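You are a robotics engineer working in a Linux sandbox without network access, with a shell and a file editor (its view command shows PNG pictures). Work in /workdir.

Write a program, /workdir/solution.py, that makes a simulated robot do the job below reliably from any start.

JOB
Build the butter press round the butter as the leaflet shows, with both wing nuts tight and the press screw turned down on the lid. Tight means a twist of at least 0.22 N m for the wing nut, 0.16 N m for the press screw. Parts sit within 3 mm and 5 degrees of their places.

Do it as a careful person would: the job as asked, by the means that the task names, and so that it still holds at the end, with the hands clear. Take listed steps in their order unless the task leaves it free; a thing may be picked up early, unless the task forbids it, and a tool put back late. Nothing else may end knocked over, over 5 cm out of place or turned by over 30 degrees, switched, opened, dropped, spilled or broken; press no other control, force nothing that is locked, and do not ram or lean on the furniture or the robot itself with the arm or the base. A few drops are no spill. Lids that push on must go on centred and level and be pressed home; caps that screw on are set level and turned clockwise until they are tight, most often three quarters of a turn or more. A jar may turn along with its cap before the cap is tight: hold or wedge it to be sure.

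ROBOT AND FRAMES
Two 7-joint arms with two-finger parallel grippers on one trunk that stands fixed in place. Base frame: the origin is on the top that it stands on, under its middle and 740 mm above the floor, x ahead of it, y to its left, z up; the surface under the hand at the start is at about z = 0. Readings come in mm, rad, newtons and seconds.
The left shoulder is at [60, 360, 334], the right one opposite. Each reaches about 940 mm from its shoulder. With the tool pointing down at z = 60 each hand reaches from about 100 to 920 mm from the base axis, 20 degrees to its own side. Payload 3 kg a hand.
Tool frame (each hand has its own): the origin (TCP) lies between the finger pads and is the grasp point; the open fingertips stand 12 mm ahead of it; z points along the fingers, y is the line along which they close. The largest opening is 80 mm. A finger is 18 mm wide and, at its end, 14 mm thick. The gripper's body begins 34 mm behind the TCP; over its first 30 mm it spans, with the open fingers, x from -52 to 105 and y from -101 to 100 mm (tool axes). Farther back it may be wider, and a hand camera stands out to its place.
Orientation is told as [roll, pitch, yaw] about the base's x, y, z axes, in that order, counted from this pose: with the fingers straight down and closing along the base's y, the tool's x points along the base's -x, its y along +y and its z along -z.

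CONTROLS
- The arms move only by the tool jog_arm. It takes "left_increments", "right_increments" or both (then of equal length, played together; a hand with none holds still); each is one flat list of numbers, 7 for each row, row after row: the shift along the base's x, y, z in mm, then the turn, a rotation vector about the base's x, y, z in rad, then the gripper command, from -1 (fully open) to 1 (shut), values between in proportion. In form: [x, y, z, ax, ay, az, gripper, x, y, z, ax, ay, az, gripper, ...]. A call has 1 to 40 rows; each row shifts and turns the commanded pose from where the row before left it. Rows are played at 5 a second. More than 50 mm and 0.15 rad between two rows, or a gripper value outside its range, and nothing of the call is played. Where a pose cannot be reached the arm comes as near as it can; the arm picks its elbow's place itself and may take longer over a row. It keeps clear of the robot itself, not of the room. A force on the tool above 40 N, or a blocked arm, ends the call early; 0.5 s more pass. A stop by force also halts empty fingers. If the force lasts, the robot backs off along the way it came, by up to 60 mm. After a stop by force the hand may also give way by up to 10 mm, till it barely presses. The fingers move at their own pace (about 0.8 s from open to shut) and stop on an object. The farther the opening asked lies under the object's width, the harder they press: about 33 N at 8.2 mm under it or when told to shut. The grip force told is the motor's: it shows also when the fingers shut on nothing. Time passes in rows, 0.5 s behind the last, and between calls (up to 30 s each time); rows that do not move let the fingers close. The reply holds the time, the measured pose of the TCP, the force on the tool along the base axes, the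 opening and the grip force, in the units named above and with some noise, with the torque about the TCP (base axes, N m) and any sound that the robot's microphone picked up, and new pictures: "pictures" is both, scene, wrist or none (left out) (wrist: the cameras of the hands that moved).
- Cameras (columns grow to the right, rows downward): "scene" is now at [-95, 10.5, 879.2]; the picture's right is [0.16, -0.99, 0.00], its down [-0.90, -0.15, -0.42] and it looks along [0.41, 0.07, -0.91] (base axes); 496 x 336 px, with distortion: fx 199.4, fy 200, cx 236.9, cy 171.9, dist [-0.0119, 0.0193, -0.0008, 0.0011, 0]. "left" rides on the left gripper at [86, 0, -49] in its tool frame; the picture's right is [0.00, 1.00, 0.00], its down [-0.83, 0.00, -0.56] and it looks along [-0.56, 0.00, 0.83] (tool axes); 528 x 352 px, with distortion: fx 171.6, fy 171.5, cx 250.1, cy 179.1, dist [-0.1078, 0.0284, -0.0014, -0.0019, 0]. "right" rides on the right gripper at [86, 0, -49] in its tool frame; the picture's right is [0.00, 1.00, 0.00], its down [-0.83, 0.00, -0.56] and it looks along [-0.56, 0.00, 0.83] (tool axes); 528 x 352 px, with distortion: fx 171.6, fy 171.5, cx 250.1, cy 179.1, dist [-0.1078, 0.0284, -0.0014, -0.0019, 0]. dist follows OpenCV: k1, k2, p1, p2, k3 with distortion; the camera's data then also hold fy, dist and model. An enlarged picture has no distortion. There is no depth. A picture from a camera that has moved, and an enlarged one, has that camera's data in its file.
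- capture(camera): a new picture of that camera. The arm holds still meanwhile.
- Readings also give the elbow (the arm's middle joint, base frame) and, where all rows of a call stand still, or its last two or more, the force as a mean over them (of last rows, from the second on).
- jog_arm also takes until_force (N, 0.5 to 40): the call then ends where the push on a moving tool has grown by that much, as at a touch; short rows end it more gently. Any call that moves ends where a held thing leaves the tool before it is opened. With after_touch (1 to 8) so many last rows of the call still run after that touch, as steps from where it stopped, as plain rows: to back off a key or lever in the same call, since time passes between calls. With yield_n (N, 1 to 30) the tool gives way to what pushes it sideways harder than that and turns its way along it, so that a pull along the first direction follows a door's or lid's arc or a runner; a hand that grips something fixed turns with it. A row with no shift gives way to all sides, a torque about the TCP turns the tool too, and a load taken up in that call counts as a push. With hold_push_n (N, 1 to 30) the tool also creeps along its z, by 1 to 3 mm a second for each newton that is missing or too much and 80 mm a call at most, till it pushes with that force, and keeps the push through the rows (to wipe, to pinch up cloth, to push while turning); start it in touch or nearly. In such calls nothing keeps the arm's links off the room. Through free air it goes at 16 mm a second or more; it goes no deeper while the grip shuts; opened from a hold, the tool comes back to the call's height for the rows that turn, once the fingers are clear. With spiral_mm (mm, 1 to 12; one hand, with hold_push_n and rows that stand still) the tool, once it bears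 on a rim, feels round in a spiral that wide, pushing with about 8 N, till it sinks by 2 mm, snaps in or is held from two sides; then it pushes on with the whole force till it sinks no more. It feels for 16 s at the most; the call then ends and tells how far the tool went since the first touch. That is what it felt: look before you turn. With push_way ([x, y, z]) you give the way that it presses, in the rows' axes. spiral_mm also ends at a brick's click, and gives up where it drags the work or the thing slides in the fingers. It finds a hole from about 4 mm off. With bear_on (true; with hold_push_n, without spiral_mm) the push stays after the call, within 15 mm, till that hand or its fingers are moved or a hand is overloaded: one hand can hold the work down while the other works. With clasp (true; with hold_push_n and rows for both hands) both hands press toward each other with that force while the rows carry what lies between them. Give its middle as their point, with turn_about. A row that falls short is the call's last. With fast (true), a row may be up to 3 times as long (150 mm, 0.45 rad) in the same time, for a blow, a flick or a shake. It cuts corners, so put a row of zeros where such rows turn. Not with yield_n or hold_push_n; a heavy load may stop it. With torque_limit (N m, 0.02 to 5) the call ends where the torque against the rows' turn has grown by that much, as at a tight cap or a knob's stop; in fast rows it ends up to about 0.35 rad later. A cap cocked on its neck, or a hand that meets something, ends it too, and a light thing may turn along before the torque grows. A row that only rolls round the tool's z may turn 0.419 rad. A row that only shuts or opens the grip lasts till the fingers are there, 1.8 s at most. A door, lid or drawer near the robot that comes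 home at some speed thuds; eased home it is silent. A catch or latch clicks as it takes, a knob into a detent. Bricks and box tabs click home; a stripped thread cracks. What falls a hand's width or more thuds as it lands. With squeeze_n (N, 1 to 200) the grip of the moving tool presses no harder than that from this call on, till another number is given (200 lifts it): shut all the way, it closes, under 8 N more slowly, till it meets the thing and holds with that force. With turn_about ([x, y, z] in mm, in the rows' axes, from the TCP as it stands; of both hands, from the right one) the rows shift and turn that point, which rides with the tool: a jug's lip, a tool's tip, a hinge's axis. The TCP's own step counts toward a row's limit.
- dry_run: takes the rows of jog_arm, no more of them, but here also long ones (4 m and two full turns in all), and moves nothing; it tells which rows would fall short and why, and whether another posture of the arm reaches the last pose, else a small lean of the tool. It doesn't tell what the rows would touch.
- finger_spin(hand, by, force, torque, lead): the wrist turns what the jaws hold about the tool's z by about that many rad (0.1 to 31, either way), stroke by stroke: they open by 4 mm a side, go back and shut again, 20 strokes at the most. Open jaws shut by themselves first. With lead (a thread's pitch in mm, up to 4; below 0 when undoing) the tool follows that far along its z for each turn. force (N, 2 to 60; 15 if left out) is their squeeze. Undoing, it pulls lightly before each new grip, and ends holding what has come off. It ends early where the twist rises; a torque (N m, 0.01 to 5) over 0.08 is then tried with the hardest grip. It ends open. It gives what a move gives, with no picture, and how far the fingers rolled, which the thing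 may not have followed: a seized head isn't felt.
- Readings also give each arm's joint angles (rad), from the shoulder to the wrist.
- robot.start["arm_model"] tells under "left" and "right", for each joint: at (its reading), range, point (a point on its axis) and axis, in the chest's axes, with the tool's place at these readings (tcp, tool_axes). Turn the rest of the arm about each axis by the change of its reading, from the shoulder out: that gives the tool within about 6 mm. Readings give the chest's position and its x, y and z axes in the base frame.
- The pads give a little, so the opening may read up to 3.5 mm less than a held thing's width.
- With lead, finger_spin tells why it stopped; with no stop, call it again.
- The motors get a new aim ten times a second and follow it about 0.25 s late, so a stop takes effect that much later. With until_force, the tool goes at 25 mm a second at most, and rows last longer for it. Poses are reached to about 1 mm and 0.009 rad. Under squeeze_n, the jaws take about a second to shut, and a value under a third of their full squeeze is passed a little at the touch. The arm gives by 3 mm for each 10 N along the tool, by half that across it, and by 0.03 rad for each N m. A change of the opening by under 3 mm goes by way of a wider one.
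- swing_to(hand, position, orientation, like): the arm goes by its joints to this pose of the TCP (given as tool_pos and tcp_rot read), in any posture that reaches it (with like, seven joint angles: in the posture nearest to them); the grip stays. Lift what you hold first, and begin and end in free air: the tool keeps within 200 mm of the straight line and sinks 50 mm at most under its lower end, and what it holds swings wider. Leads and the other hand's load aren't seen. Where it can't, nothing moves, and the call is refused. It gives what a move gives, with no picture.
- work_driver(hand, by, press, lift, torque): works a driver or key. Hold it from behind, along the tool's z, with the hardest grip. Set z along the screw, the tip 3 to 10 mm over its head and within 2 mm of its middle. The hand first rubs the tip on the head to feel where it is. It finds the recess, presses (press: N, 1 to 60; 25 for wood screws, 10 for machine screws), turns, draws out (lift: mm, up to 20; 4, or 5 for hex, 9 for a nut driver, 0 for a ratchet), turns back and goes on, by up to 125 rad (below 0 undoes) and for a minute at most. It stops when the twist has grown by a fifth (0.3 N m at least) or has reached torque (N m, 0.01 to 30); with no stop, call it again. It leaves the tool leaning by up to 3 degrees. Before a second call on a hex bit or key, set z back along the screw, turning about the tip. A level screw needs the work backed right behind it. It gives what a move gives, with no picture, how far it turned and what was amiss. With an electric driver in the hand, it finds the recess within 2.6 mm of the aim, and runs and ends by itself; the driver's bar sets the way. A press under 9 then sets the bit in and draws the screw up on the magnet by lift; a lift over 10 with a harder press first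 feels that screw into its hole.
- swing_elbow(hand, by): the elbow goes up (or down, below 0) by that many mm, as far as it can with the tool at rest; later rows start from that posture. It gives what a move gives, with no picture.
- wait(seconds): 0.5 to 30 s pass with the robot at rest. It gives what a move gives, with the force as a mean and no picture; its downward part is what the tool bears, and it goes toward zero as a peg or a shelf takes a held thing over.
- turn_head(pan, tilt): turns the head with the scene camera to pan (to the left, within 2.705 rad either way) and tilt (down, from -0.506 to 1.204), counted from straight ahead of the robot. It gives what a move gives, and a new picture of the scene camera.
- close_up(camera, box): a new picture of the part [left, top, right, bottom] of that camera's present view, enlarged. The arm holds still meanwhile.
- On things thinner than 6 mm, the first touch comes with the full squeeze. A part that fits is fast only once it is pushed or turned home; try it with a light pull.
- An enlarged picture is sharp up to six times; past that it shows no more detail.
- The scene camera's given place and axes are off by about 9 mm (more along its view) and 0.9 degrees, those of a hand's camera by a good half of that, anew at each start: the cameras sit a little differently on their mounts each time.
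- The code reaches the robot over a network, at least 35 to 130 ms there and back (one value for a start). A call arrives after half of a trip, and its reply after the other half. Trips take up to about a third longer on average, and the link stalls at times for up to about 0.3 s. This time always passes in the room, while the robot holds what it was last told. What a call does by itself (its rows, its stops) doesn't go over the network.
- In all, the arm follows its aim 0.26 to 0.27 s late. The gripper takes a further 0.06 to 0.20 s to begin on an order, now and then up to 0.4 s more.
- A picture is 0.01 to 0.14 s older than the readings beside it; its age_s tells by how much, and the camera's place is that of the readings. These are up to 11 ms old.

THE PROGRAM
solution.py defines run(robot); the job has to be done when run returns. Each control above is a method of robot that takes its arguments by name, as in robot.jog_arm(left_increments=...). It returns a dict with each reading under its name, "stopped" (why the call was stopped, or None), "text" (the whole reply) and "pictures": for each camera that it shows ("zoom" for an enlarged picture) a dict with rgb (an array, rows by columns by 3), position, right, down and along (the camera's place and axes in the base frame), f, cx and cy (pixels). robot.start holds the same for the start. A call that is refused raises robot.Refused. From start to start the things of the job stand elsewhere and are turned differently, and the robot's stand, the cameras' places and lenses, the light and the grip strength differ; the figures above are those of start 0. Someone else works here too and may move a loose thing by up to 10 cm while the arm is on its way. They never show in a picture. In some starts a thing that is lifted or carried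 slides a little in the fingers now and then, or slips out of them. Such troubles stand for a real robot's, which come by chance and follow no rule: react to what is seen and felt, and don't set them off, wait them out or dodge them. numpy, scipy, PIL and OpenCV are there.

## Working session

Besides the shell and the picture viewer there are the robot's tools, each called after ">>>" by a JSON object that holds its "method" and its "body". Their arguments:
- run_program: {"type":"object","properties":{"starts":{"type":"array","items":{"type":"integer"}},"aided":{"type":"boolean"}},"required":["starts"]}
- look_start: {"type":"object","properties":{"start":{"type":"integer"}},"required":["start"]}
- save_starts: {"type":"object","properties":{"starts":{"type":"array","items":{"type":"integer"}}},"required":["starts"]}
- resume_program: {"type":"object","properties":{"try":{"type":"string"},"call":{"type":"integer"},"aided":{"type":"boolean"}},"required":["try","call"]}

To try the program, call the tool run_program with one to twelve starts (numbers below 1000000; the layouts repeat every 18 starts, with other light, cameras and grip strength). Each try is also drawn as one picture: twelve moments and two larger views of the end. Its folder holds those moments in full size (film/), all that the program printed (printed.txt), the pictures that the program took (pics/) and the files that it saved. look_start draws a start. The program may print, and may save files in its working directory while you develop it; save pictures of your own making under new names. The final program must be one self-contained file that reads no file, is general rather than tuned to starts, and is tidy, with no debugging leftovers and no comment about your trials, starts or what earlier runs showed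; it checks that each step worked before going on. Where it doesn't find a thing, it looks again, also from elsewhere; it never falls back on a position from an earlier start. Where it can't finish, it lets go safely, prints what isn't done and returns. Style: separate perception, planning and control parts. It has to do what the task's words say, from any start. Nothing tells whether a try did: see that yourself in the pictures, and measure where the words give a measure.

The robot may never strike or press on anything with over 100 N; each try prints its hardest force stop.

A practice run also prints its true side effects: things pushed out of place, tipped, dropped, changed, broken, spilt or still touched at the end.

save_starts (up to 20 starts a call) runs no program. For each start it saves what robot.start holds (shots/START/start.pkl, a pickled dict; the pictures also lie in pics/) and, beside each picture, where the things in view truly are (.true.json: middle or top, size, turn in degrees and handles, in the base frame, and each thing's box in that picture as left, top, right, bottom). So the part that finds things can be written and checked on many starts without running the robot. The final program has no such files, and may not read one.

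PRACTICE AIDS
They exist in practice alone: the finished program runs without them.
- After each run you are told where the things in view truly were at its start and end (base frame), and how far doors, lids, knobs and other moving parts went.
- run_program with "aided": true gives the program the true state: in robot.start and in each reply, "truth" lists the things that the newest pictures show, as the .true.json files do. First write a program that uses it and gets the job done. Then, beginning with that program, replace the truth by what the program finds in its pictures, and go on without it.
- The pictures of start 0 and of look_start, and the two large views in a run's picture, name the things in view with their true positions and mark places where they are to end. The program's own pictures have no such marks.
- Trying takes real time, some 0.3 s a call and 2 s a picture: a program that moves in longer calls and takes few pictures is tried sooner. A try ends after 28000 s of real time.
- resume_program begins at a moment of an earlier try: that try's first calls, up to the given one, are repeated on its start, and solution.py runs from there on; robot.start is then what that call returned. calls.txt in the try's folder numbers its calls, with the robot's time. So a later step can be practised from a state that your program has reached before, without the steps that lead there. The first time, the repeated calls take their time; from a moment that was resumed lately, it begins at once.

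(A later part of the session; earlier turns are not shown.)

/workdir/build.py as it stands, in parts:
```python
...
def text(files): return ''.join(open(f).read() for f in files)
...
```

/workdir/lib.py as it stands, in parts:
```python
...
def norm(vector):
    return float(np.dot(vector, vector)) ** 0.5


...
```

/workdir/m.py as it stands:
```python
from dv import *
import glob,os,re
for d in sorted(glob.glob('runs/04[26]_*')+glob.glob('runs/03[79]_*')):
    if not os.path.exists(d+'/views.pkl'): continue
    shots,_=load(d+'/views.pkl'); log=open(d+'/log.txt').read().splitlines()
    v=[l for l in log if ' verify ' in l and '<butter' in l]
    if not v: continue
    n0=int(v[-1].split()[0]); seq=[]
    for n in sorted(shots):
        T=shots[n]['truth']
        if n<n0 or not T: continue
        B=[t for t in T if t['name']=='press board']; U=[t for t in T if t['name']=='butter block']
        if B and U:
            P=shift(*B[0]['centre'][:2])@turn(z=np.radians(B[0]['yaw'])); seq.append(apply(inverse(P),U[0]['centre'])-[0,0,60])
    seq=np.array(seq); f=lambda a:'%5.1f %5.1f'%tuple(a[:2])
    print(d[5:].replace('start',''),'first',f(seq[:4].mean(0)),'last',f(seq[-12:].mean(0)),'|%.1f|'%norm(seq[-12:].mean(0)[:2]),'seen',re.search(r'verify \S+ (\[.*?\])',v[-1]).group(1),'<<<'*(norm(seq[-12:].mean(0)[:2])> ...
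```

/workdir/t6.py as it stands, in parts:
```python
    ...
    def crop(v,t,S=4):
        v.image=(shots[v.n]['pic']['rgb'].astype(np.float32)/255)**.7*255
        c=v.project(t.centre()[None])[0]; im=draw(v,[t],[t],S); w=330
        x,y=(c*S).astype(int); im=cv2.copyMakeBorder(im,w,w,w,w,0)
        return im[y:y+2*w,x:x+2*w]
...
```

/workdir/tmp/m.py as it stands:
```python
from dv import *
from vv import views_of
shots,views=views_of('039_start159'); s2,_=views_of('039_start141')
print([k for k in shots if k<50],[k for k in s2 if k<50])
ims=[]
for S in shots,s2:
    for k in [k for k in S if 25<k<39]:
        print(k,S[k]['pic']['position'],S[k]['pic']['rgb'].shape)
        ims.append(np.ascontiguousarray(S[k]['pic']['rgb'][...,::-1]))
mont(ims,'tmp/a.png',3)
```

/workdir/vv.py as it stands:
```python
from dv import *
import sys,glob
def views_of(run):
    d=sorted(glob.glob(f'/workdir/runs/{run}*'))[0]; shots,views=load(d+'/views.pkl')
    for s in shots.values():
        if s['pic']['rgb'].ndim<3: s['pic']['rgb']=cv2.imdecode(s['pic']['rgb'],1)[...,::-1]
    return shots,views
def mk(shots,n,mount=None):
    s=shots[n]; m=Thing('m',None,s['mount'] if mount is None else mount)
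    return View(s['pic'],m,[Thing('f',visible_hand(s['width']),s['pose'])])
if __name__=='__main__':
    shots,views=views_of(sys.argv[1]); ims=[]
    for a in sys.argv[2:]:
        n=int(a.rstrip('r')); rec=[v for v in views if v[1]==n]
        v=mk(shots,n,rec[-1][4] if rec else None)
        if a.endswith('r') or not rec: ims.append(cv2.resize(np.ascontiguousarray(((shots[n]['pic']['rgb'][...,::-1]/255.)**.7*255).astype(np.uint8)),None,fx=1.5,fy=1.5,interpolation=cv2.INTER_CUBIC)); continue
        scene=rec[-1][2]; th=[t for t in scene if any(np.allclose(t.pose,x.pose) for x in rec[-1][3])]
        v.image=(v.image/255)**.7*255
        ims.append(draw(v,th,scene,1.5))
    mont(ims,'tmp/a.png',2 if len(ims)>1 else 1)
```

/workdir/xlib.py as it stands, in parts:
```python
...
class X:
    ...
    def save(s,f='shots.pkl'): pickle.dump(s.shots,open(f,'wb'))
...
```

>>> {"method": "run_program", "body": {"starts": [306,350,351,352,353,354,355,356,357,358,359,360]}}

```text
start 306: the program ran to its end; ended at 1137 s after 605 calls; force stops 0; side effects: none; picture: runs/054_start306/film.png
truly, at the start (base frame, mm): press board middle [291.0, 64.0, 79.0], turned -100.0 degrees; pattern plate middle [258.0, 298.0, 9.0], turned -82.0 degrees; butter block middle [237.0, 472.0, 24.0], turned -117.0 degrees; long mould side middle [409.0, 325.0, 45.0], turned -100.0 degrees; short mould end middle [471.0, -159.0, 40.0], turned -86.0 degrees; brass clamp middle [357.0, -133.0, 18.0], turned -82.0 degrees; long mould side middle [460.0, 316.0, 45.0], turned -100.0 degrees; short mould end middle [475.0, -218.0, 40.0], turned -86.0 degrees; brass clamp middle [169.0, -180.0, 18.0], turned -121.0 degrees; pressing lid middle [366.0, -233.0,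 17.0], turned -74.0 degrees; crossbar middle [463.0, 74.0, 11.0], turned -81.0 degrees; wing nut middle [272.0, -255.0, 11.0], turned -57.0 degrees; wing nut middle [167.0, -255.0, 11.0], turned -70.0 degrees; press screw middle [479.0, -276.0, 44.0], turned -86.0 degrees; holding block middle [475.0, -218.0, 12.0], turned -86.0 degrees; grooved block middle [435.0, 320.0, 9.0], turned -100.0 degrees
truly, at the end (base frame, mm): press board middle [289.0, 64.0, 79.0], turned -100.0 degrees; pattern plate middle [289.0, 64.0, 31.0], turned -100.0 degrees; butter block middle [290.0, 65.0, 60.0], turned -99.0 degrees; long mould side middle [255.0, 70.0, 55.0], turned -99.0 degrees; short mould end middle [280.0, 8.0, 60.0], turned -100.0 degrees; brass clamp middle [278.0, -5.0, 82.0], turned -100.0 degrees; long mould side middle [323.0, 58.0, 55.0], turned 81.0 degrees; short mould end middle [298.0, 120.0, 60.0], turned 80.0 degrees; brass clamp middle [300.0, 133.0, 82.0], turned -100.0 degrees; pressing lid middle [289.0, 65.0, 97.0], turned -100.0 degrees; crossbar middle [289.0, 63.0, 137.0], turned -100.0 degrees; wing nut middle [271.0, -42.0, 157.0], turned -81.0 degrees; wing nut middle [307.0, 171.0, 157.0], turned -82.0 degrees; press screw middle [289.0, 63.0, 150.0], turned -92.0 degrees
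Trouble: the lid is not where it was.
The press is built, and the nuts and the screw are tight.

start 350: the program ran to its end; ended at 1262 s after 673 calls; force stops 0; side effects: none; picture: runs/054_start350/film.png
truly, at the start (base frame, mm): press board middle [328.0, 73.0, 79.0], turned -94.0 degrees; pattern plate middle [160.0, 188.0, 9.0], turned -97.0 degrees; butter block middle [320.0, 437.0, 24.0], turned -69.0 degrees; long mould side middle [437.0, 345.0, 45.0], turned -86.0 degrees; short mould end middle [453.0, -178.0, 40.0], turned -87.0 degrees; brass clamp middle [191.0, -117.0, 18.0], turned -70.0 degrees; long mould side middle [489.0, 349.0, 45.0], turned -86.0 degrees; short mould end middle [457.0, -237.0, 40.0], turned -87.0 degrees; brass clamp middle [330.0, -115.0, 18.0], turned -101.0 degrees; pressing lid middle [334.0, -201.0, 17.0], turned -93.0 degrees; crossbar middle [476.0, -2.0, 11.0], turned -77.0 degrees; wing nut middle [144.0, -248.0, 11.0], turned -66.0 degrees; wing nut middle [244.0, -320.0, 11.0], turned -121.0 degrees; press screw middle [460.0, -295.0, 44.0], turned -87.0 degrees; holding block middle [457.0, -237.0, 12.0], turned -87.0 degrees; grooved block middle [463.0, 347.0, 9.0], turned -86.0 degrees
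truly, at the end (base frame, mm): press board middle [328.0, 74.0, 79.0], turned -94.0 degrees; long mould side middle [363.0, 71.0, 55.0], turned 86.0 degrees; short mould end middle [324.0, 17.0, 60.0], turned -94.0 degrees; brass clamp middle [334.0, 146.0, 82.0], turned -95.0 degrees; long mould side middle [293.0, 76.0, 55.0], turned -95.0 degrees; short mould end middle [333.0, 130.0, 60.0], turned -94.0 degrees; brass clamp middle [323.0, 4.0, 82.0], turned -95.0 degrees; pressing lid middle [329.0, 72.0, 97.0], turned -94.0 degrees; crossbar middle [329.0, 75.0, 137.0], turned -95.0 degrees; wing nut middle [336.0, 181.0, 157.0], turned -79.0 degrees; wing nut middle [320.0, -34.0, 157.0], turned -167.0 degrees; press screw middle [329.0, 75.0, 150.0], turned -89.0 degrees
Trouble: the hand met something on its way.
Trouble: the hand met something on its way.
The press is built, and the nuts and the screw are tight.

start 351: the program ran to its end; ended at 1106 s after 565 calls; force stops 1, the hardest at 40 N; side effects: none; picture: runs/054_start351/film.png
truly, at the start (base frame, mm): press board middle [328.0, 64.0, 79.0], turned -84.0 degrees; pattern plate middle [269.0, 327.0, 9.0], turned -116.0 degrees; butter block middle [255.0, 477.0, 24.0], turned -112.0 degrees; long mould side middle [435.0, 386.0, 45.0], turned -61.0 degrees; short mould end middle [463.0, -196.0, 40.0], turned -78.0 degrees; brass clamp middle [180.0, -98.0, 18.0], turned -88.0 degrees; long mould side middle [480.0, 411.0, 45.0], turned -61.0 degrees; short mould end middle [476.0, -255.0, 40.0], turned -78.0 degrees; brass clamp middle [342.0, -195.0, 18.0], turned -83.0 degrees; pressing lid middle [353.0, -286.0, 17.0], turned -91.0 degrees; crossbar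 middle [477.0, -3.0, 11.0], turned -98.0 degrees; wing nut middle [217.0, -234.0, 11.0], turned -103.0 degrees; wing nut middle [276.0, -277.0, 11.0], turned -102.0 degrees; press screw middle [489.0, -312.0, 44.0], turned -78.0 degrees; holding block middle [476.0, -255.0, 12.0], turned -78.0 degrees; leaflet middle [638.0, 70.0, 133.0], turned -90.0 degrees
truly, at the end (base frame, mm): press board middle [329.0, 64.0, 79.0], turned -84.0 degrees; long mould side middle [363.0, 67.0, 55.0], turned 95.0 degrees; short mould end middle [324.0, 120.0, 60.0], turned -85.0 degrees; brass clamp middle [323.0, 133.0, 82.0], turned -85.0 degrees; long mould side middle [295.0, 61.0, 55.0], turned -84.0 degrees; short mould end middle [334.0, 7.0, 60.0], turned -85.0 degrees; brass clamp middle [335.0, -6.0, 82.0], turned -85.0 degrees; pressing lid middle [329.0, 65.0, 97.0], turned -84.0 degrees; crossbar middle [329.0, 64.0, 137.0], turned -85.0 degrees; wing nut middle [318.0, 171.0, 157.0], turned -67.0 degrees; wing nut middle [340.0, -44.0, 157.0], turned -61.0 degrees; press screw middle [329.0, 64.0, 150.0], turned -80.0 degrees
The press is built, and the nuts and the screw are tight.

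start 352: the program ran to its end; ended at 1098 s after 566 calls; force stops 0; side effects: none; picture: runs/054_start352/film.png
truly, at the start (base frame, mm): press board middle [315.0, 60.0, 79.0], turned -98.0 degrees; pattern plate middle [155.0, 179.0, 9.0], turned -78.0 degrees; butter block middle [289.0, 459.0, 24.0], turned -116.0 degrees; long mould side middle [425.0, 355.0, 45.0], turned -82.0 degrees; short mould end middle [461.0, -193.0, 40.0], turned -95.0 degrees; brass clamp middle [354.0, -124.0, 18.0], turned -109.0 degrees; long mould side middle [476.0, 362.0, 45.0], turned -82.0 degrees; short mould end middle [456.0, -253.0, 40.0], turned -95.0 degrees; brass clamp middle [224.0, -131.0, 18.0], turned -104.0 degrees; pressing lid middle [336.0, -286.0, 17.0], turned -98.0 degrees; crossbar middle [473.0, 9.0, 11.0], turned -96.0 degrees; wing nut middle [187.0, -265.0, 11.0], turned -59.0 degrees; wing nut middle [234.0, -273.0, 11.0], turned -104.0 degrees; press screw middle [450.0, -310.0, 44.0], turned -95.0 degrees; grooved block middle [450.0, 358.0, 9.0], turned -82.0 degrees; leaflet middle [638.0, 70.0, 133.0], turned -90.0 degrees
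truly, at the end (base frame, mm): press board middle [314.0, 60.0, 79.0], turned -99.0 degrees; butter block middle [314.0, 58.0, 60.0], turned 82.0 degrees; long mould side middle [348.0, 56.0, 55.0], turned 81.0 degrees; short mould end middle [306.0, 5.0, 60.0], turned -99.0 degrees; brass clamp middle [325.0, 129.0, 82.0], turned -99.0 degrees; long mould side middle [280.0, 66.0, 55.0], turned -99.0 degrees; short mould end middle [323.0, 116.0, 60.0], turned -99.0 degrees; brass clamp middle [303.0, -9.0, 82.0], turned -99.0 degrees; pressing lid middle [314.0, 60.0, 97.0], turned -99.0 degrees; crossbar middle [314.0, 60.0, 137.0], turned -99.0 degrees; wing nut middle [298.0, -47.0, 157.0], turned -33.0 degrees; wing nut middle [330.0, 167.0, 157.0], turned -78.0 degrees; press screw middle [314.0, 60.0, 150.0], turned -96.0 degrees
The press is built, and the nuts and the screw are tight.

start 353: the program ran to its end; ended at 1483 s after 780 calls; force stops 0; side effects: none; picture: runs/054_start353/film.png
truly, at the start (base frame, mm): press board middle [312.0, 38.0, 79.0], turned -88.0 degrees; pattern plate middle [162.0, 231.0, 9.0], turned -111.0 degrees; butter block middle [245.0, 459.0, 24.0], turned -78.0 degrees; long mould side middle [427.0, 370.0, 45.0], turned -72.0 degrees; short mould end middle [461.0, -213.0, 40.0], turned -87.0 degrees; brass clamp middle [277.0, -131.0, 18.0], turned -90.0 degrees; long mould side middle [477.0, 386.0, 45.0], turned -72.0 degrees; short mould end middle [464.0, -273.0, 40.0], turned -87.0 degrees; brass clamp middle [312.0, -192.0, 18.0], turned -90.0 degrees; pressing lid middle [338.0, -288.0, 17.0], turned -93.0 degrees; crossbar middle [464.0, 110.0, 11.0], turned -92.0 degrees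; wing nut middle [211.0, -275.0, 11.0], turned -102.0 degrees; wing nut middle [271.0, -340.0, 11.0], turned -86.0 degrees; press screw middle [467.0, -331.0, 44.0], turned -87.0 degrees; grooved block middle [452.0, 378.0, 9.0], turned -72.0 degrees; leaflet middle [638.0, 70.0, 133.0], turned -90.0 degrees
truly, at the end (base frame, mm): press board middle [312.0, 39.0, 79.0], turned -88.0 degrees; pattern plate middle [312.0, 38.0, 31.0], turned -88.0 degrees; long mould side middle [347.0, 40.0, 55.0], turned 92.0 degrees; short mould end middle [314.0, -18.0, 60.0], turned -88.0 degrees; brass clamp middle [315.0, -31.0, 82.0], turned -88.0 degrees; long mould side middle [278.0, 38.0, 55.0], turned -88.0 degrees; short mould end middle [311.0, 96.0, 60.0], turned -88.0 degrees; brass clamp middle [311.0, 109.0, 82.0], turned -88.0 degrees; pressing lid middle [313.0, 38.0, 97.0], turned -88.0 degrees; crossbar middle [313.0, 39.0, 137.0], turned -88.0 degrees; wing nut middle [316.0, -69.0, 157.0], turned -67.0 degrees; wing nut middle [309.0, 147.0, 157.0], turned -69.0 degrees; press screw middle [313.0, 39.0, 150.0], turned 141.0 degrees
Trouble: the part slipped out of the fingers.
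Trouble: the hand met something on its way.
The press is built, and the nuts and the screw are tight.

start 354: the program ran to its end; ended at 1192 s after 619 calls; force stops 0; side effects: none; picture: runs/054_start354/film.png
truly, at the start (base frame, mm): press board middle [271.0, 67.0, 79.0], turned -104.0 degrees; pattern plate middle [215.0, 288.0, 9.0], turned -128.0 degrees; butter block middle [239.0, 474.0, 24.0], turned -73.0 degrees; long mould side middle [412.0, 338.0, 45.0], turned -110.0 degrees; short mould end middle [474.0, -168.0, 40.0], turned -100.0 degrees; brass clamp middle [216.0, -133.0, 18.0], turned -98.0 degrees; long mould side middle [461.0, 320.0, 45.0], turned -110.0 degrees; short mould end middle [464.0, -227.0, 40.0], turned -100.0 degrees; brass clamp middle [183.0, -180.0, 18.0], turned -95.0 degrees; pressing lid middle [319.0, -257.0, 17.0], turned -86.0 degrees; crossbar middle [455.0, 80.0, 11.0], turned -101.0 degrees; wing nut middle [157.0, -242.0, 11.0], turned -96.0 degrees; wing nut middle [340.0, -354.0, 11.0], turned -79.0 degrees; press screw middle [454.0, -284.0, 44.0], turned -100.0 degrees; grooved block middle [437.0, 329.0, 9.0], turned -110.0 degrees; holding block middle [464.0, -227.0, 12.0], turned -100.0 degrees
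truly, at the end (base frame, mm): press board middle [271.0, 67.0, 79.0], turned -104.0 degrees; long mould side middle [238.0, 76.0, 55.0], turned -105.0 degrees; short mould end middle [286.0, 122.0, 60.0], turned -104.0 degrees; brass clamp middle [289.0, 136.0, 82.0], turned 76.0 degrees; long mould side middle [305.0, 59.0, 55.0], turned 75.0 degrees; short mould end middle [257.0, 13.0, 60.0], turned -105.0 degrees; brass clamp middle [254.0, -1.0, 82.0], turned -104.0 degrees; pressing lid middle [272.0, 67.0, 97.0], turned -104.0 degrees; crossbar middle [272.0, 67.0, 137.0], turned -105.0 degrees; wing nut middle [298.0, 172.0, 157.0], turned -129.0 degrees; wing nut middle [244.0, -37.0, 157.0], turned -90.0 degrees; press screw middle [272.0, 67.0, 150.0], turned -100.0 degrees
Trouble: the fingers met something beside the crossbar.
The press is built, and the nuts and the screw are tight.

start 355: the program ran to its end; ended at 1081 s after 583 calls; force stops 0; side effects: none; picture: runs/054_start355/film.png
truly, at the start (base frame, mm): press board middle [342.0, 79.0, 79.0], turned -92.0 degrees; pattern plate middle [162.0, 211.0, 9.0], turned -105.0 degrees; butter block middle [275.0, 442.0, 24.0], turned -100.0 degrees; long mould side middle [432.0, 398.0, 45.0], turned -100.0 degrees; short mould end middle [448.0, -178.0, 40.0], turned -88.0 degrees; brass clamp middle [194.0, -95.0, 18.0], turned -93.0 degrees; long mould side middle [483.0, 388.0, 45.0], turned -100.0 degrees; short mould end middle [451.0, -238.0, 40.0], turned -88.0 degrees; brass clamp middle [229.0, -165.0, 18.0], turned -108.0 degrees; pressing lid middle [340.0, -311.0, 17.0], turned -109.0 degrees; crossbar middle [492.0, 35.0, 11.0], turned -97.0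 degrees; wing nut middle [203.0, -238.0, 11.0], turned -88.0 degrees; wing nut middle [260.0, -325.0, 11.0], turned -115.0 degrees; press screw middle [453.0, -296.0, 44.0], turned -88.0 degrees; grooved block middle [457.0, 393.0, 9.0], turned -100.0 degrees; holding block middle [451.0, -238.0, 12.0], turned -88.0 degrees
truly, at the end (base frame, mm): press board middle [341.0, 79.0, 79.0], turned -92.0 degrees; long mould side middle [307.0, 81.0, 55.0], turned -92.0 degrees; short mould end middle [343.0, 136.0, 60.0], turned -92.0 degrees; brass clamp middle [338.0, 9.0, 82.0], turned -93.0 degrees; long mould side middle [375.0, 78.0, 55.0], turned 88.0 degrees; short mould end middle [339.0, 23.0, 60.0], turned -92.0 degrees; brass clamp middle [343.0, 149.0, 82.0], turned -93.0 degrees; pressing lid middle [341.0, 79.0, 97.0], turned -93.0 degrees; crossbar middle [341.0, 78.0, 137.0], turned -92.0 degrees; wing nut middle [345.0, 187.0, 157.0], turned -72.0 degrees; wing nut middle [336.0, -29.0, 157.0], turned -73.0 degrees; press screw middle [341.0, 78.0, 150.0], turned -93.0 degrees
The press is built, and the nuts and the screw are tight.

start 356: the program ran to its end; ended at 1102 s after 588 calls; force stops 0; side effects: none; picture: runs/054_start356/film.png
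truly, at the start (base frame, mm): press board middle [301.0, 50.0, 79.0], turned -71.0 degrees; pattern plate middle [179.0, 279.0, 9.0], turned -115.0 degrees; butter block middle [258.0, 458.0, 24.0], turned -112.0 degrees; long mould side middle [401.0, 424.0, 45.0], turned -102.0 degrees; short mould end middle [463.0, -210.0, 40.0], turned -87.0 degrees; brass clamp middle [298.0, -132.0, 18.0], turned -99.0 degrees; long mould side middle [452.0, 413.0, 45.0], turned -102.0 degrees; short mould end middle [466.0, -270.0, 40.0], turned -87.0 degrees; brass clamp middle [256.0, -190.0, 18.0], turned -86.0 degrees; pressing lid middle [326.0, -280.0, 17.0], turned -90.0 degrees; crossbar middle [470.0, -12.0, 11.0], turned -87.0 degrees; wing nut middle [196.0, -140.0, 11.0], turned -113.0 degrees; press screw middle [469.0, -328.0, 44.0], turned -87.0 degrees; leaflet middle [619.0, 70.0, 133.0], turned -87.0 degrees; grooved block middle [427.0, 419.0, 9.0], turned -102.0 degrees; holding block middle [466.0, -270.0, 12.0], turned -87.0 degrees
truly, at the end (base frame, mm): press board middle [300.0, 49.0, 79.0], turned -72.0 degrees; long mould side middle [268.0, 38.0, 55.0], turned -72.0 degrees; short mould end middle [317.0, -5.0, 60.0], turned -72.0 degrees; brass clamp middle [322.0, -17.0, 82.0], turned -72.0 degrees; long mould side middle [333.0, 60.0, 55.0], turned 108.0 degrees; short mould end middle [282.0, 103.0, 60.0], turned -72.0 degrees; brass clamp middle [279.0, 116.0, 82.0], turned -72.0 degrees; pressing lid middle [300.0, 50.0, 97.0], turned -72.0 degrees; crossbar middle [300.0, 50.0, 137.0], turned -72.0 degrees; wing nut middle [334.0, -54.0, 157.0], turned -162.0 degrees; wing nut middle [267.0, 152.0, 157.0], turned -52.0 degrees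; press screw middle [300.0, 50.0, 150.0], turned 161.0 degrees
The press is built, and the nuts and the screw are tight.

start 357: the program ran to its end; ended at 1168 s after 606 calls; force stops 0; side effects: none; picture: runs/054_start357/film.png
truly, at the start (base frame, mm): press board middle [294.0, 45.0, 79.0], turned -88.0 degrees; pattern plate middle [193.0, 299.0, 9.0], turned -68.0 degrees; butter block middle [298.0, 456.0, 24.0], turned -96.0 degrees; long mould side middle [399.0, 377.0, 45.0], turned -87.0 degrees; short mould end middle [472.0, -157.0, 40.0], turned -99.0 degrees; brass clamp middle [339.0, -139.0, 18.0], turned -85.0 degrees; long mould side middle [451.0, 380.0, 45.0], turned -87.0 degrees; short mould end middle [462.0, -216.0, 40.0], turned -99.0 degrees; brass clamp middle [228.0, -187.0, 18.0], turned -102.0 degrees; pressing lid middle [348.0, -255.0, 17.0], turned -96.0 degrees; crossbar middle [457.0, 143.0, 11.0], turned -94.0 degrees; wing nut middle [150.0, -245.0, 11.0], turned -105.0 degrees; wing nut middle [259.0, -333.0, 11.0], turned -82.0 degrees; press screw middle [453.0, -274.0, 44.0], turned -99.0 degrees; holding block middle [462.0, -216.0, 12.0], turned -99.0 degrees; grooved block middle [425.0, 379.0, 9.0], turned -87.0 degrees
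truly, at the end (base frame, mm): press board middle [294.0, 46.0, 79.0], turned -88.0 degrees; long mould side middle [329.0, 46.0, 55.0], turned 92.0 degrees; short mould end middle [292.0, 101.0, 60.0], turned -88.0 degrees; brass clamp middle [297.0, -25.0, 82.0], turned -88.0 degrees; long mould side middle [260.0, 44.0, 55.0], turned -88.0 degrees; short mould end middle [296.0, -11.0, 60.0], turned -88.0 degrees; brass clamp middle [292.0, 114.0, 82.0], turned -88.0 degrees; pressing lid middle [294.0, 45.0, 97.0], turned -88.0 degrees; crossbar middle [294.0, 46.0, 137.0], turned -88.0 degrees; wing nut middle [298.0, -62.0, 157.0], turned -155.0 degrees; wing nut middle [290.0, 153.0, 157.0], turned 23.0 degrees; press screw middle [294.0, 46.0, 150.0], turned -83.0 degrees
The press is built, and the nuts and the screw are tight.

start 358: the program ran to its end; ended at 1156 s after 611 calls; force stops 1, the hardest at 40 N; side effects: none; picture: runs/054_start358/film.png
truly, at the start (base frame, mm): press board middle [283.0, 49.0, 79.0], turned -65.0 degrees; pattern plate middle [242.0, 287.0, 9.0], turned -100.0 degrees; butter block middle [243.0, 478.0, 24.0], turned -121.0 degrees; long mould side middle [388.0, 319.0, 45.0], turned -94.0 degrees; short mould end middle [469.0, -199.0, 40.0], turned -74.0 degrees; brass clamp middle [263.0, -136.0, 18.0], turned -91.0 degrees; long mould side middle [439.0, 315.0, 45.0], turned -94.0 degrees; short mould end middle [486.0, -257.0, 40.0], turned -74.0 degrees; brass clamp middle [350.0, -188.0, 18.0], turned -87.0 degrees; pressing lid middle [357.0, -318.0, 17.0], turned -114.0 degrees; crossbar middle [456.0, 20.0, 11.0], turned -89.0 degrees; wing nut middle [246.0, -256.0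, 11.0], turned -117.0 degrees; wing nut middle [156.0, -231.0, 11.0], turned -114.0 degrees; press screw middle [502.0, -312.0, 44.0], turned -74.0 degrees; leaflet middle [617.0, 126.0, 133.0], turned -89.0 degrees; holding block middle [486.0, -257.0, 12.0], turned -74.0 degrees
truly, at the end (base frame, mm): press board middle [284.0, 49.0, 79.0], turned -65.0 degrees; butter block middle [284.0, 50.0, 60.0], turned 115.0 degrees; long mould side middle [253.0, 34.0, 55.0], turned -65.0 degrees; short mould end middle [308.0, -2.0, 60.0], turned -65.0 degrees; brass clamp middle [315.0, -15.0, 82.0], turned -65.0 degrees; long mould side middle [315.0, 63.0, 55.0], turned 115.0 degrees; short mould end middle [260.0, 101.0, 60.0], turned 115.0 degrees; brass clamp middle [254.0, 112.0, 82.0], turned -65.0 degrees; pressing lid middle [284.0, 48.0, 97.0], turned -65.0 degrees; crossbar middle [285.0, 49.0, 137.0], turned -65.0 degrees; wing nut middle [330.0, -49.0, 157.0], turned -88.0 degrees; wing nut middle [238.0, 147.0, 157.0], turned -137.0 degrees; press screw middle [285.0, 49.0, 150.0], turned 149.0 degrees
Trouble: the crossbar is not where it was.
The press is built, and the nuts and the screw are tight.

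start 359: the program ran to its end; ended at 1133 s after 596 calls; force stops 0; side effects: none; picture: runs/054_start359/film.png
truly, at the start (base frame, mm): press board middle [334.0, 89.0, 79.0], turned -90.0 degrees; pattern plate middle [194.0, 291.0, 9.0], turned -67.0 degrees; butter block middle [263.0, 479.0, 24.0], turned -113.0 degrees; long mould side middle [392.0, 342.0, 45.0], turned -85.0 degrees; short mould end middle [443.0, -121.0, 40.0], turned -73.0 degrees; brass clamp middle [193.0, -40.0, 18.0], turned -76.0 degrees; long mould side middle [444.0, 347.0, 45.0], turned -85.0 degrees; short mould end middle [460.0, -179.0, 40.0], turned -73.0 degrees; brass clamp middle [184.0, -178.0, 18.0], turned -121.0 degrees; pressing lid middle [323.0, -275.0, 17.0], turned -95.0 degrees; crossbar middle [442.0, 110.0, 11.0], turned -90.0 degrees; wing nut middle [188.0, -257.0, 11.0], turned -116.0 degrees; wing nut middle [222.0, -329.0, 11.0], turned -90.0 degrees; press screw middle [477.0, -234.0, 44.0], turned -73.0 degrees; leaflet middle [638.0, 70.0, 133.0], turned -90.0 degrees; holding block middle [460.0, -179.0, 12.0], turned -73.0 degrees
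truly, at the end (base frame, mm): press board middle [334.0, 89.0, 79.0], turned -90.0 degrees; long mould side middle [368.0, 89.0, 55.0], turned 90.0 degrees; short mould end middle [334.0, 33.0, 60.0], turned -90.0 degrees; brass clamp middle [334.0, 18.0, 82.0], turned -90.0 degrees; long mould side middle [300.0, 89.0, 55.0], turned -90.0 degrees; short mould end middle [334.0, 145.0, 60.0], turned -90.0 degrees; brass clamp middle [335.0, 158.0, 82.0], turned -91.0 degrees; pressing lid middle [334.0, 89.0, 97.0], turned -91.0 degrees; crossbar middle [333.0, 88.0, 137.0], turned 90.0 degrees; wing nut middle [334.0, 197.0, 157.0], turned -72.0 degrees; wing nut middle [334.0, -19.0, 157.0], turned -69.0 degrees; press screw middle [333.0, 88.0, 150.0], turned -88.0 degrees
Trouble: the nut is not where it was.
The press is built, and the nuts and the screw are tight.

start 360: the program ran to its end; ended at 1181 s after 612 calls; force stops 1, the hardest at 40 N; side effects: none; picture: runs/054_start360/film.png
truly, at the start (base frame, mm): press board middle [291.0, 64.0, 79.0], turned -100.0 degrees; pattern plate middle [258.0, 298.0, 9.0], turned -82.0 degrees; butter block middle [237.0, 472.0, 24.0], turned -117.0 degrees; long mould side middle [409.0, 325.0, 45.0], turned -100.0 degrees; short mould end middle [471.0, -159.0, 40.0], turned -86.0 degrees; brass clamp middle [357.0, -133.0, 18.0], turned -82.0 degrees; long mould side middle [460.0, 316.0, 45.0], turned -100.0 degrees; short mould end middle [475.0, -218.0, 40.0], turned -86.0 degrees; brass clamp middle [169.0, -180.0, 18.0], turned -121.0 degrees; pressing lid middle [366.0, -233.0, 17.0], turned -74.0 degrees; crossbar middle [463.0, 74.0, 11.0], turned -81.0 degrees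; wing nut middle [272.0, -255.0, 11.0], turned -57.0 degrees; wing nut middle [167.0, -255.0, 11.0], turned -70.0 degrees; press screw middle [479.0, -276.0, 44.0], turned -86.0 degrees; holding block middle [475.0, -218.0, 12.0], turned -86.0 degrees; leaflet middle [621.0, 122.0, 133.0], turned -87.0 degrees
truly, at the end (base frame, mm): press board middle [291.0, 65.0, 79.0], turned -100.0 degrees; long mould side middle [257.0, 70.0, 55.0], turned -100.0 degrees; short mould end middle [282.0, 9.0, 60.0], turned -100.0 degrees; brass clamp middle [280.0, -4.0, 82.0], turned -100.0 degrees; long mould side middle [325.0, 59.0, 55.0], turned 80.0 degrees; short mould end middle [301.0, 120.0, 60.0], turned 80.0 degrees; brass clamp middle [303.0, 134.0, 82.0], turned -100.0 degrees; pressing lid middle [292.0, 65.0, 97.0], turned 80.0 degrees; crossbar middle [292.0, 66.0, 137.0], turned -100.0 degrees; wing nut middle [273.0, -42.0, 157.0], turned -79.0 degrees; wing nut middle [309.0, 171.0, 157.0], turned -96.0 degrees; press screw middle [292.0, 66.0, 150.0], turned -91.0 degrees
Trouble: the crossbar is not where it was.
The press is built, and the nuts and the screw are tight.
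```

```bash
cd /workdir && cmp solution.py tmp/final_B.py && ls runs/054_start351 && head -c 1500 runs/054_start351/log.txt && echo ... && tail -5 runs/054_start351/calls.txt && cat m.py | head -40
```

```text
calls.txt
film
film.png
pics
printed.txt
solution.pyhead: cannot open 'runs/054_start351/log.txt' for reading: No such file or directory
```

View /workdir/runs/054_start353/film.png

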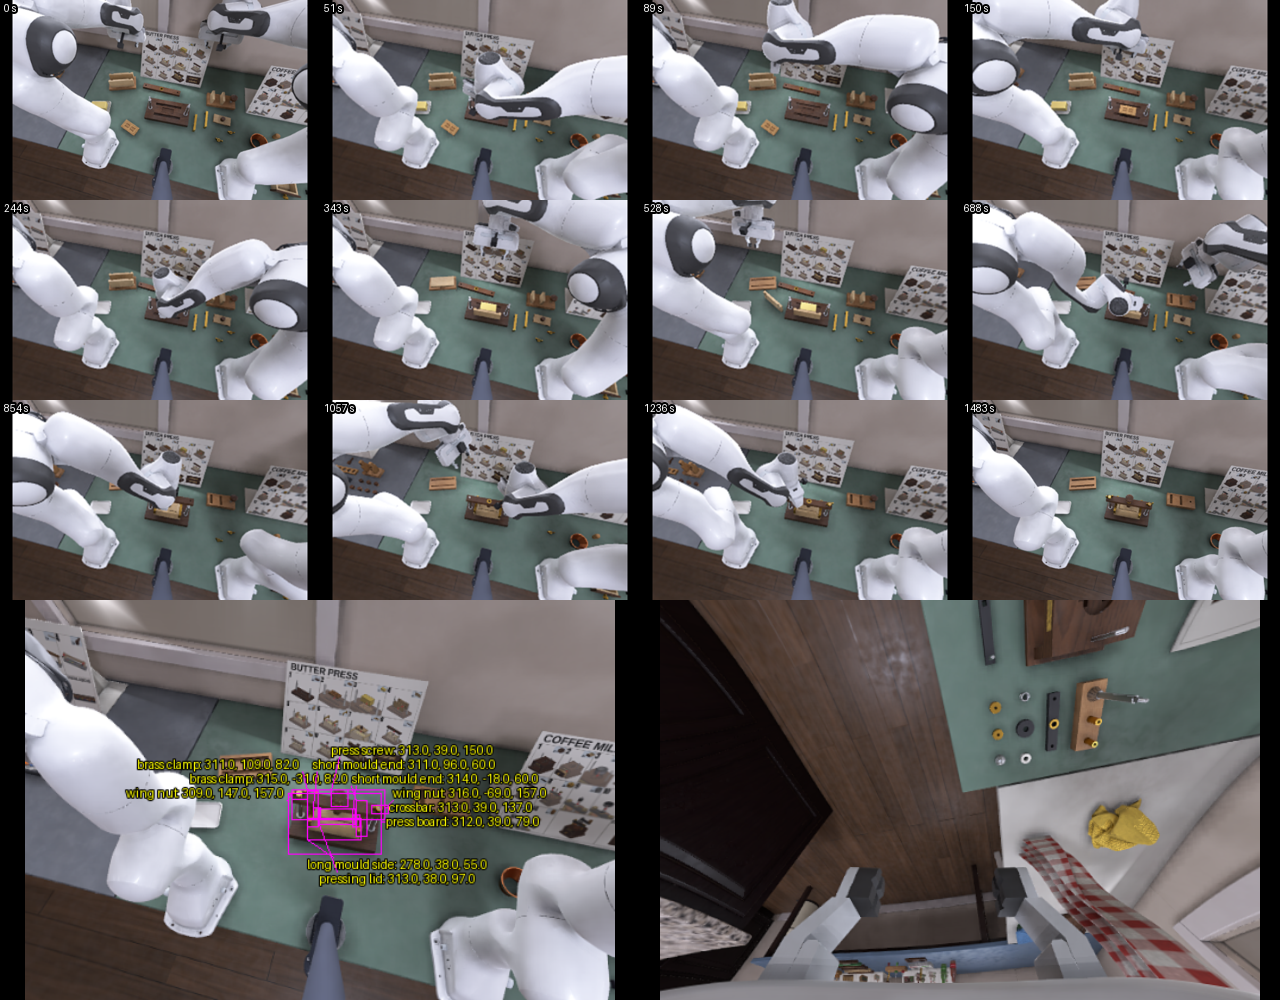

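```bash
cd /workdir && cat > tmp/ends054.py <<'EOF'
import numpy as np
D={306:"289 64 -100|plate 289 64 31 -100|butter 290 65 60 -99|side 255 70 55 -99|end 280 8 60 -100|clamp 278 -5 82 -100|side 323 58 55 81|end 298 120 60 80|clamp 300 133 82 -100|lid 289 65 97 -100|bar 289 63 137 -100|nut 271 -42 157 0|nut 307 171 157 0|screw 289 63 150 0",
350:"328 74 -94|side 363 71 55 86|end 324 17 60 -94|clamp 334 146 82 -95|side 293 76 55 -95|end 333 130 60 -94|clamp 323 4 82 -95|lid 329 72 97 -94|bar 329 75 137 -95|nut 336 181 157 0|nut 320 -34 157 0|screw 329 75 150 0",
351:"329 64 -84|side 363 67 55 95|end 324 120 60 -85|clamp 323 133 82 -85|side 295 61 55 -84|end 334 7 60 -85|clamp 335 -6 82 -85|lid 329 65 97 -84|bar 329 64 137 -85|nut 318 171 157 0|nut 340 -44 157 0|screw 329 64 150 0",
352:"314 60 -99|butter 314 58 60 82|side 348 56 55 81|end 306 5 60 -99|clamp 325 129 82 -99|side 280 66 55 -99|end 323 116 60 -99|clamp 303 -9 82 -99|lid 314 60 97 -99|bar 314 60 137 -99|nut 298 -47 157 0|nut 330 167 157 0|screw 314 60 150 0",
353:"312 39 -88|plate 312 38 31 -88|side 347 40 55 92|end 314 -18 60 -88|clamp 315 -31 82 -88|side 278 38 55 -88|end 311 96 60 -88|clamp 311 109 82 -88|lid 313 38 97 -88|bar 313 39 137 -88|nut 316 -69 157 0|nut 309 147 157 0|screw 313 39 150 0",
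354:"271 67 -104|side 238 76 55 -105|end 286 122 60 -104|clamp 289 136 82 76|side 305 59 55 75|end 257 13 60 -105|clamp 254 -1 82 -104|lid 272 67 97 -104|bar 272 67 137 -105|nut 298 172 157 0|nut 244 -37 157 0|screw 272 67 150 0",
355:"341 79 -92|side 307 81 55 -92|end 343 136 60 -92|clamp 338 9 82 -93|side 375 78 55 88|end 339 23 60 -92|clamp 343 149 82 -93|lid 341 79 97 -93|bar 341 78 137 -92|nut 345 187 157 0|nut 336 -29 157 0|screw 341 78 150 0",
356:"300 49 -72|side 268 38 55 -72|end 317 -5 60 -72|clamp 322 -17 82 -72|side 333 60 55 108|end 282 103 60 -72|clamp 279 116 82 -72|lid 300 50 97 -72|bar 300 50 137 -72|nut 334 -54 157 0|nut 267 152 157 0|screw 300 50 150 0",
357:"294 46 -88|side 329 46 55 92|end 292 101 60 -88|clamp 297 -25 82 -88|side 260 44 55 -88|end 296 -11 60 -88|clamp 292 114 82 -88|lid 294 45 97 -88|bar 294 46 137 -88|nut 298 -62 157 0|nut 290 153 157 0|screw 294 46 150 0",
358:"284 49 -65|butter 284 50 60 115|side 253 34 55 -65|end 308 -2 60 -65|clamp 315 -15 82 -65|side 315 63 55 115|end 260 101 60 115|clamp 254 112 82 -65|lid 284 48 97 -65|bar 285 49 137 -65|nut 330 -49 157 0|nut 238 147 157 0|screw 285 49 150 0",
359:"334 89 -90|side 368 89 55 90|end 334 33 60 -90|clamp 334 18 82 -90|side 300 89 55 -90|end 334 145 60 -90|clamp 335 158 82 -91|lid 334 89 97 -91|bar 333 88 137 90|nut 334 197 157 0|nut 334 -19 157 0|screw 333 88 150 0",
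360:"291 65 -100|side 257 70 55 -100|end 282 9 60 -100|clamp 280 -4 82 -100|side 325 59 55 80|end 301 120 60 80|clamp 303 134 82 -100|lid 292 65 97 80|bar 292 66 137 -100|nut 273 -42 157 0|nut 309 171 157 0|screw 292 66 150 0"}
S=dict(plate=(0,0,31),butter=(0,0,60),side=(0,34.5,55),end=(56.5,0,60),clamp=(70.5,0,82),lid=(0,0,97),bar=(0,0,137),nut=(108,0,157),screw=(0,0,150))
for k,v in D.items():
    b,*ps=v.split('|'); bx,by,a=map(float,b.split()); c,s=np.cos(np.radians(a)),np.sin(np.radians(a)); w=[];t=0
    for p in ps:
        n,*r=p.split(); x,y,z,y0=map(float,r); l=np.abs([c*(x-bx)+s*(y-by),-s*(x-bx)+c*(y-by),z]); w.append((round(float(np.linalg.norm(l-S[n])),1),n))
        if n not in('nut','screw'): t=max(t,abs((y0-a+90)%180-90))
    print(k,max(w),'deg',t)
EOF
./py tmp/ends054.py; head -3 runs/054_start351/calls.txt; for s in 351 358 360; do echo $s; grep -n -i "stop" runs/054_start$s/calls.txt | head -5 | cut -c1-200; cat runs/054_start$s/printed.txt; done; ls runs/054_start351/film; ls runs/054_start351/pics | tail -4
./py - <<'EOF'
from PIL import Image, ImageDraw
import glob
W=Image.new('RGB',(1280,900))
for i,s in enumerate([306,*range(350,361)]):
    f=sorted(glob.glob(f'/workdir/runs/054_start{s}/film/*'))
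    f=[x for x in f if x.endswith(('png','jpg'))]
    im=Image.open(f'/workdir/runs/054_start{s}/film.png').convert('RGB').crop((960,400,1280,600)).crop((60,20,280,180)).resize((320,233),Image.LANCZOS)
    ImageDraw.Draw(im).text((4,4),str(s),fill='yellow'); W.paste(im,(i%4*320,i//4*233))
W.crop((0,0,1280,699)).save('/workdir/tmp/ends054.png')
EOF
```

```text
306 (1.4, 'butter') deg 1.0
350 (2.2, 'lid') deg 1.0
351 (1.8, 'clamp') deg 1.0
352 (2.0, 'butter') deg 1.0
353 (1.5, 'clamp') deg 0
354 (1.3, 'end') deg 1.0
355 (1.2, 'nut') deg 1.0
356 (1.1, 'clamp') deg 0
357 (2.5, 'clamp') deg 0
358 (1.2, 'clamp') deg 0
359 (1.8, 'clamp') deg 1.0
360 (1.4, 'screw') deg 0
1 1.8 s jog_arm
2 4.7 s jog_arm
3 7.4 s swing_to
351
The press is built, and the nuts and the screw are tight.
358
Trouble: the crossbar is not where it was.
The press is built, and the nuts and the screw are tight.
360
Trouble: the crossbar is not where it was.
The press is built, and the nuts and the screw are tight.
00_0s.png
01_38s.png
02_75s.png
03_116s.png
04_179s.png
05_247s.png
06_387s.png
07_534s.png
08_695s.png
09_815s.png
10_954s.png
11_1106s.png
574_zoom.json
574_zoom.png
618_zoom.json
618_zoom.png
```

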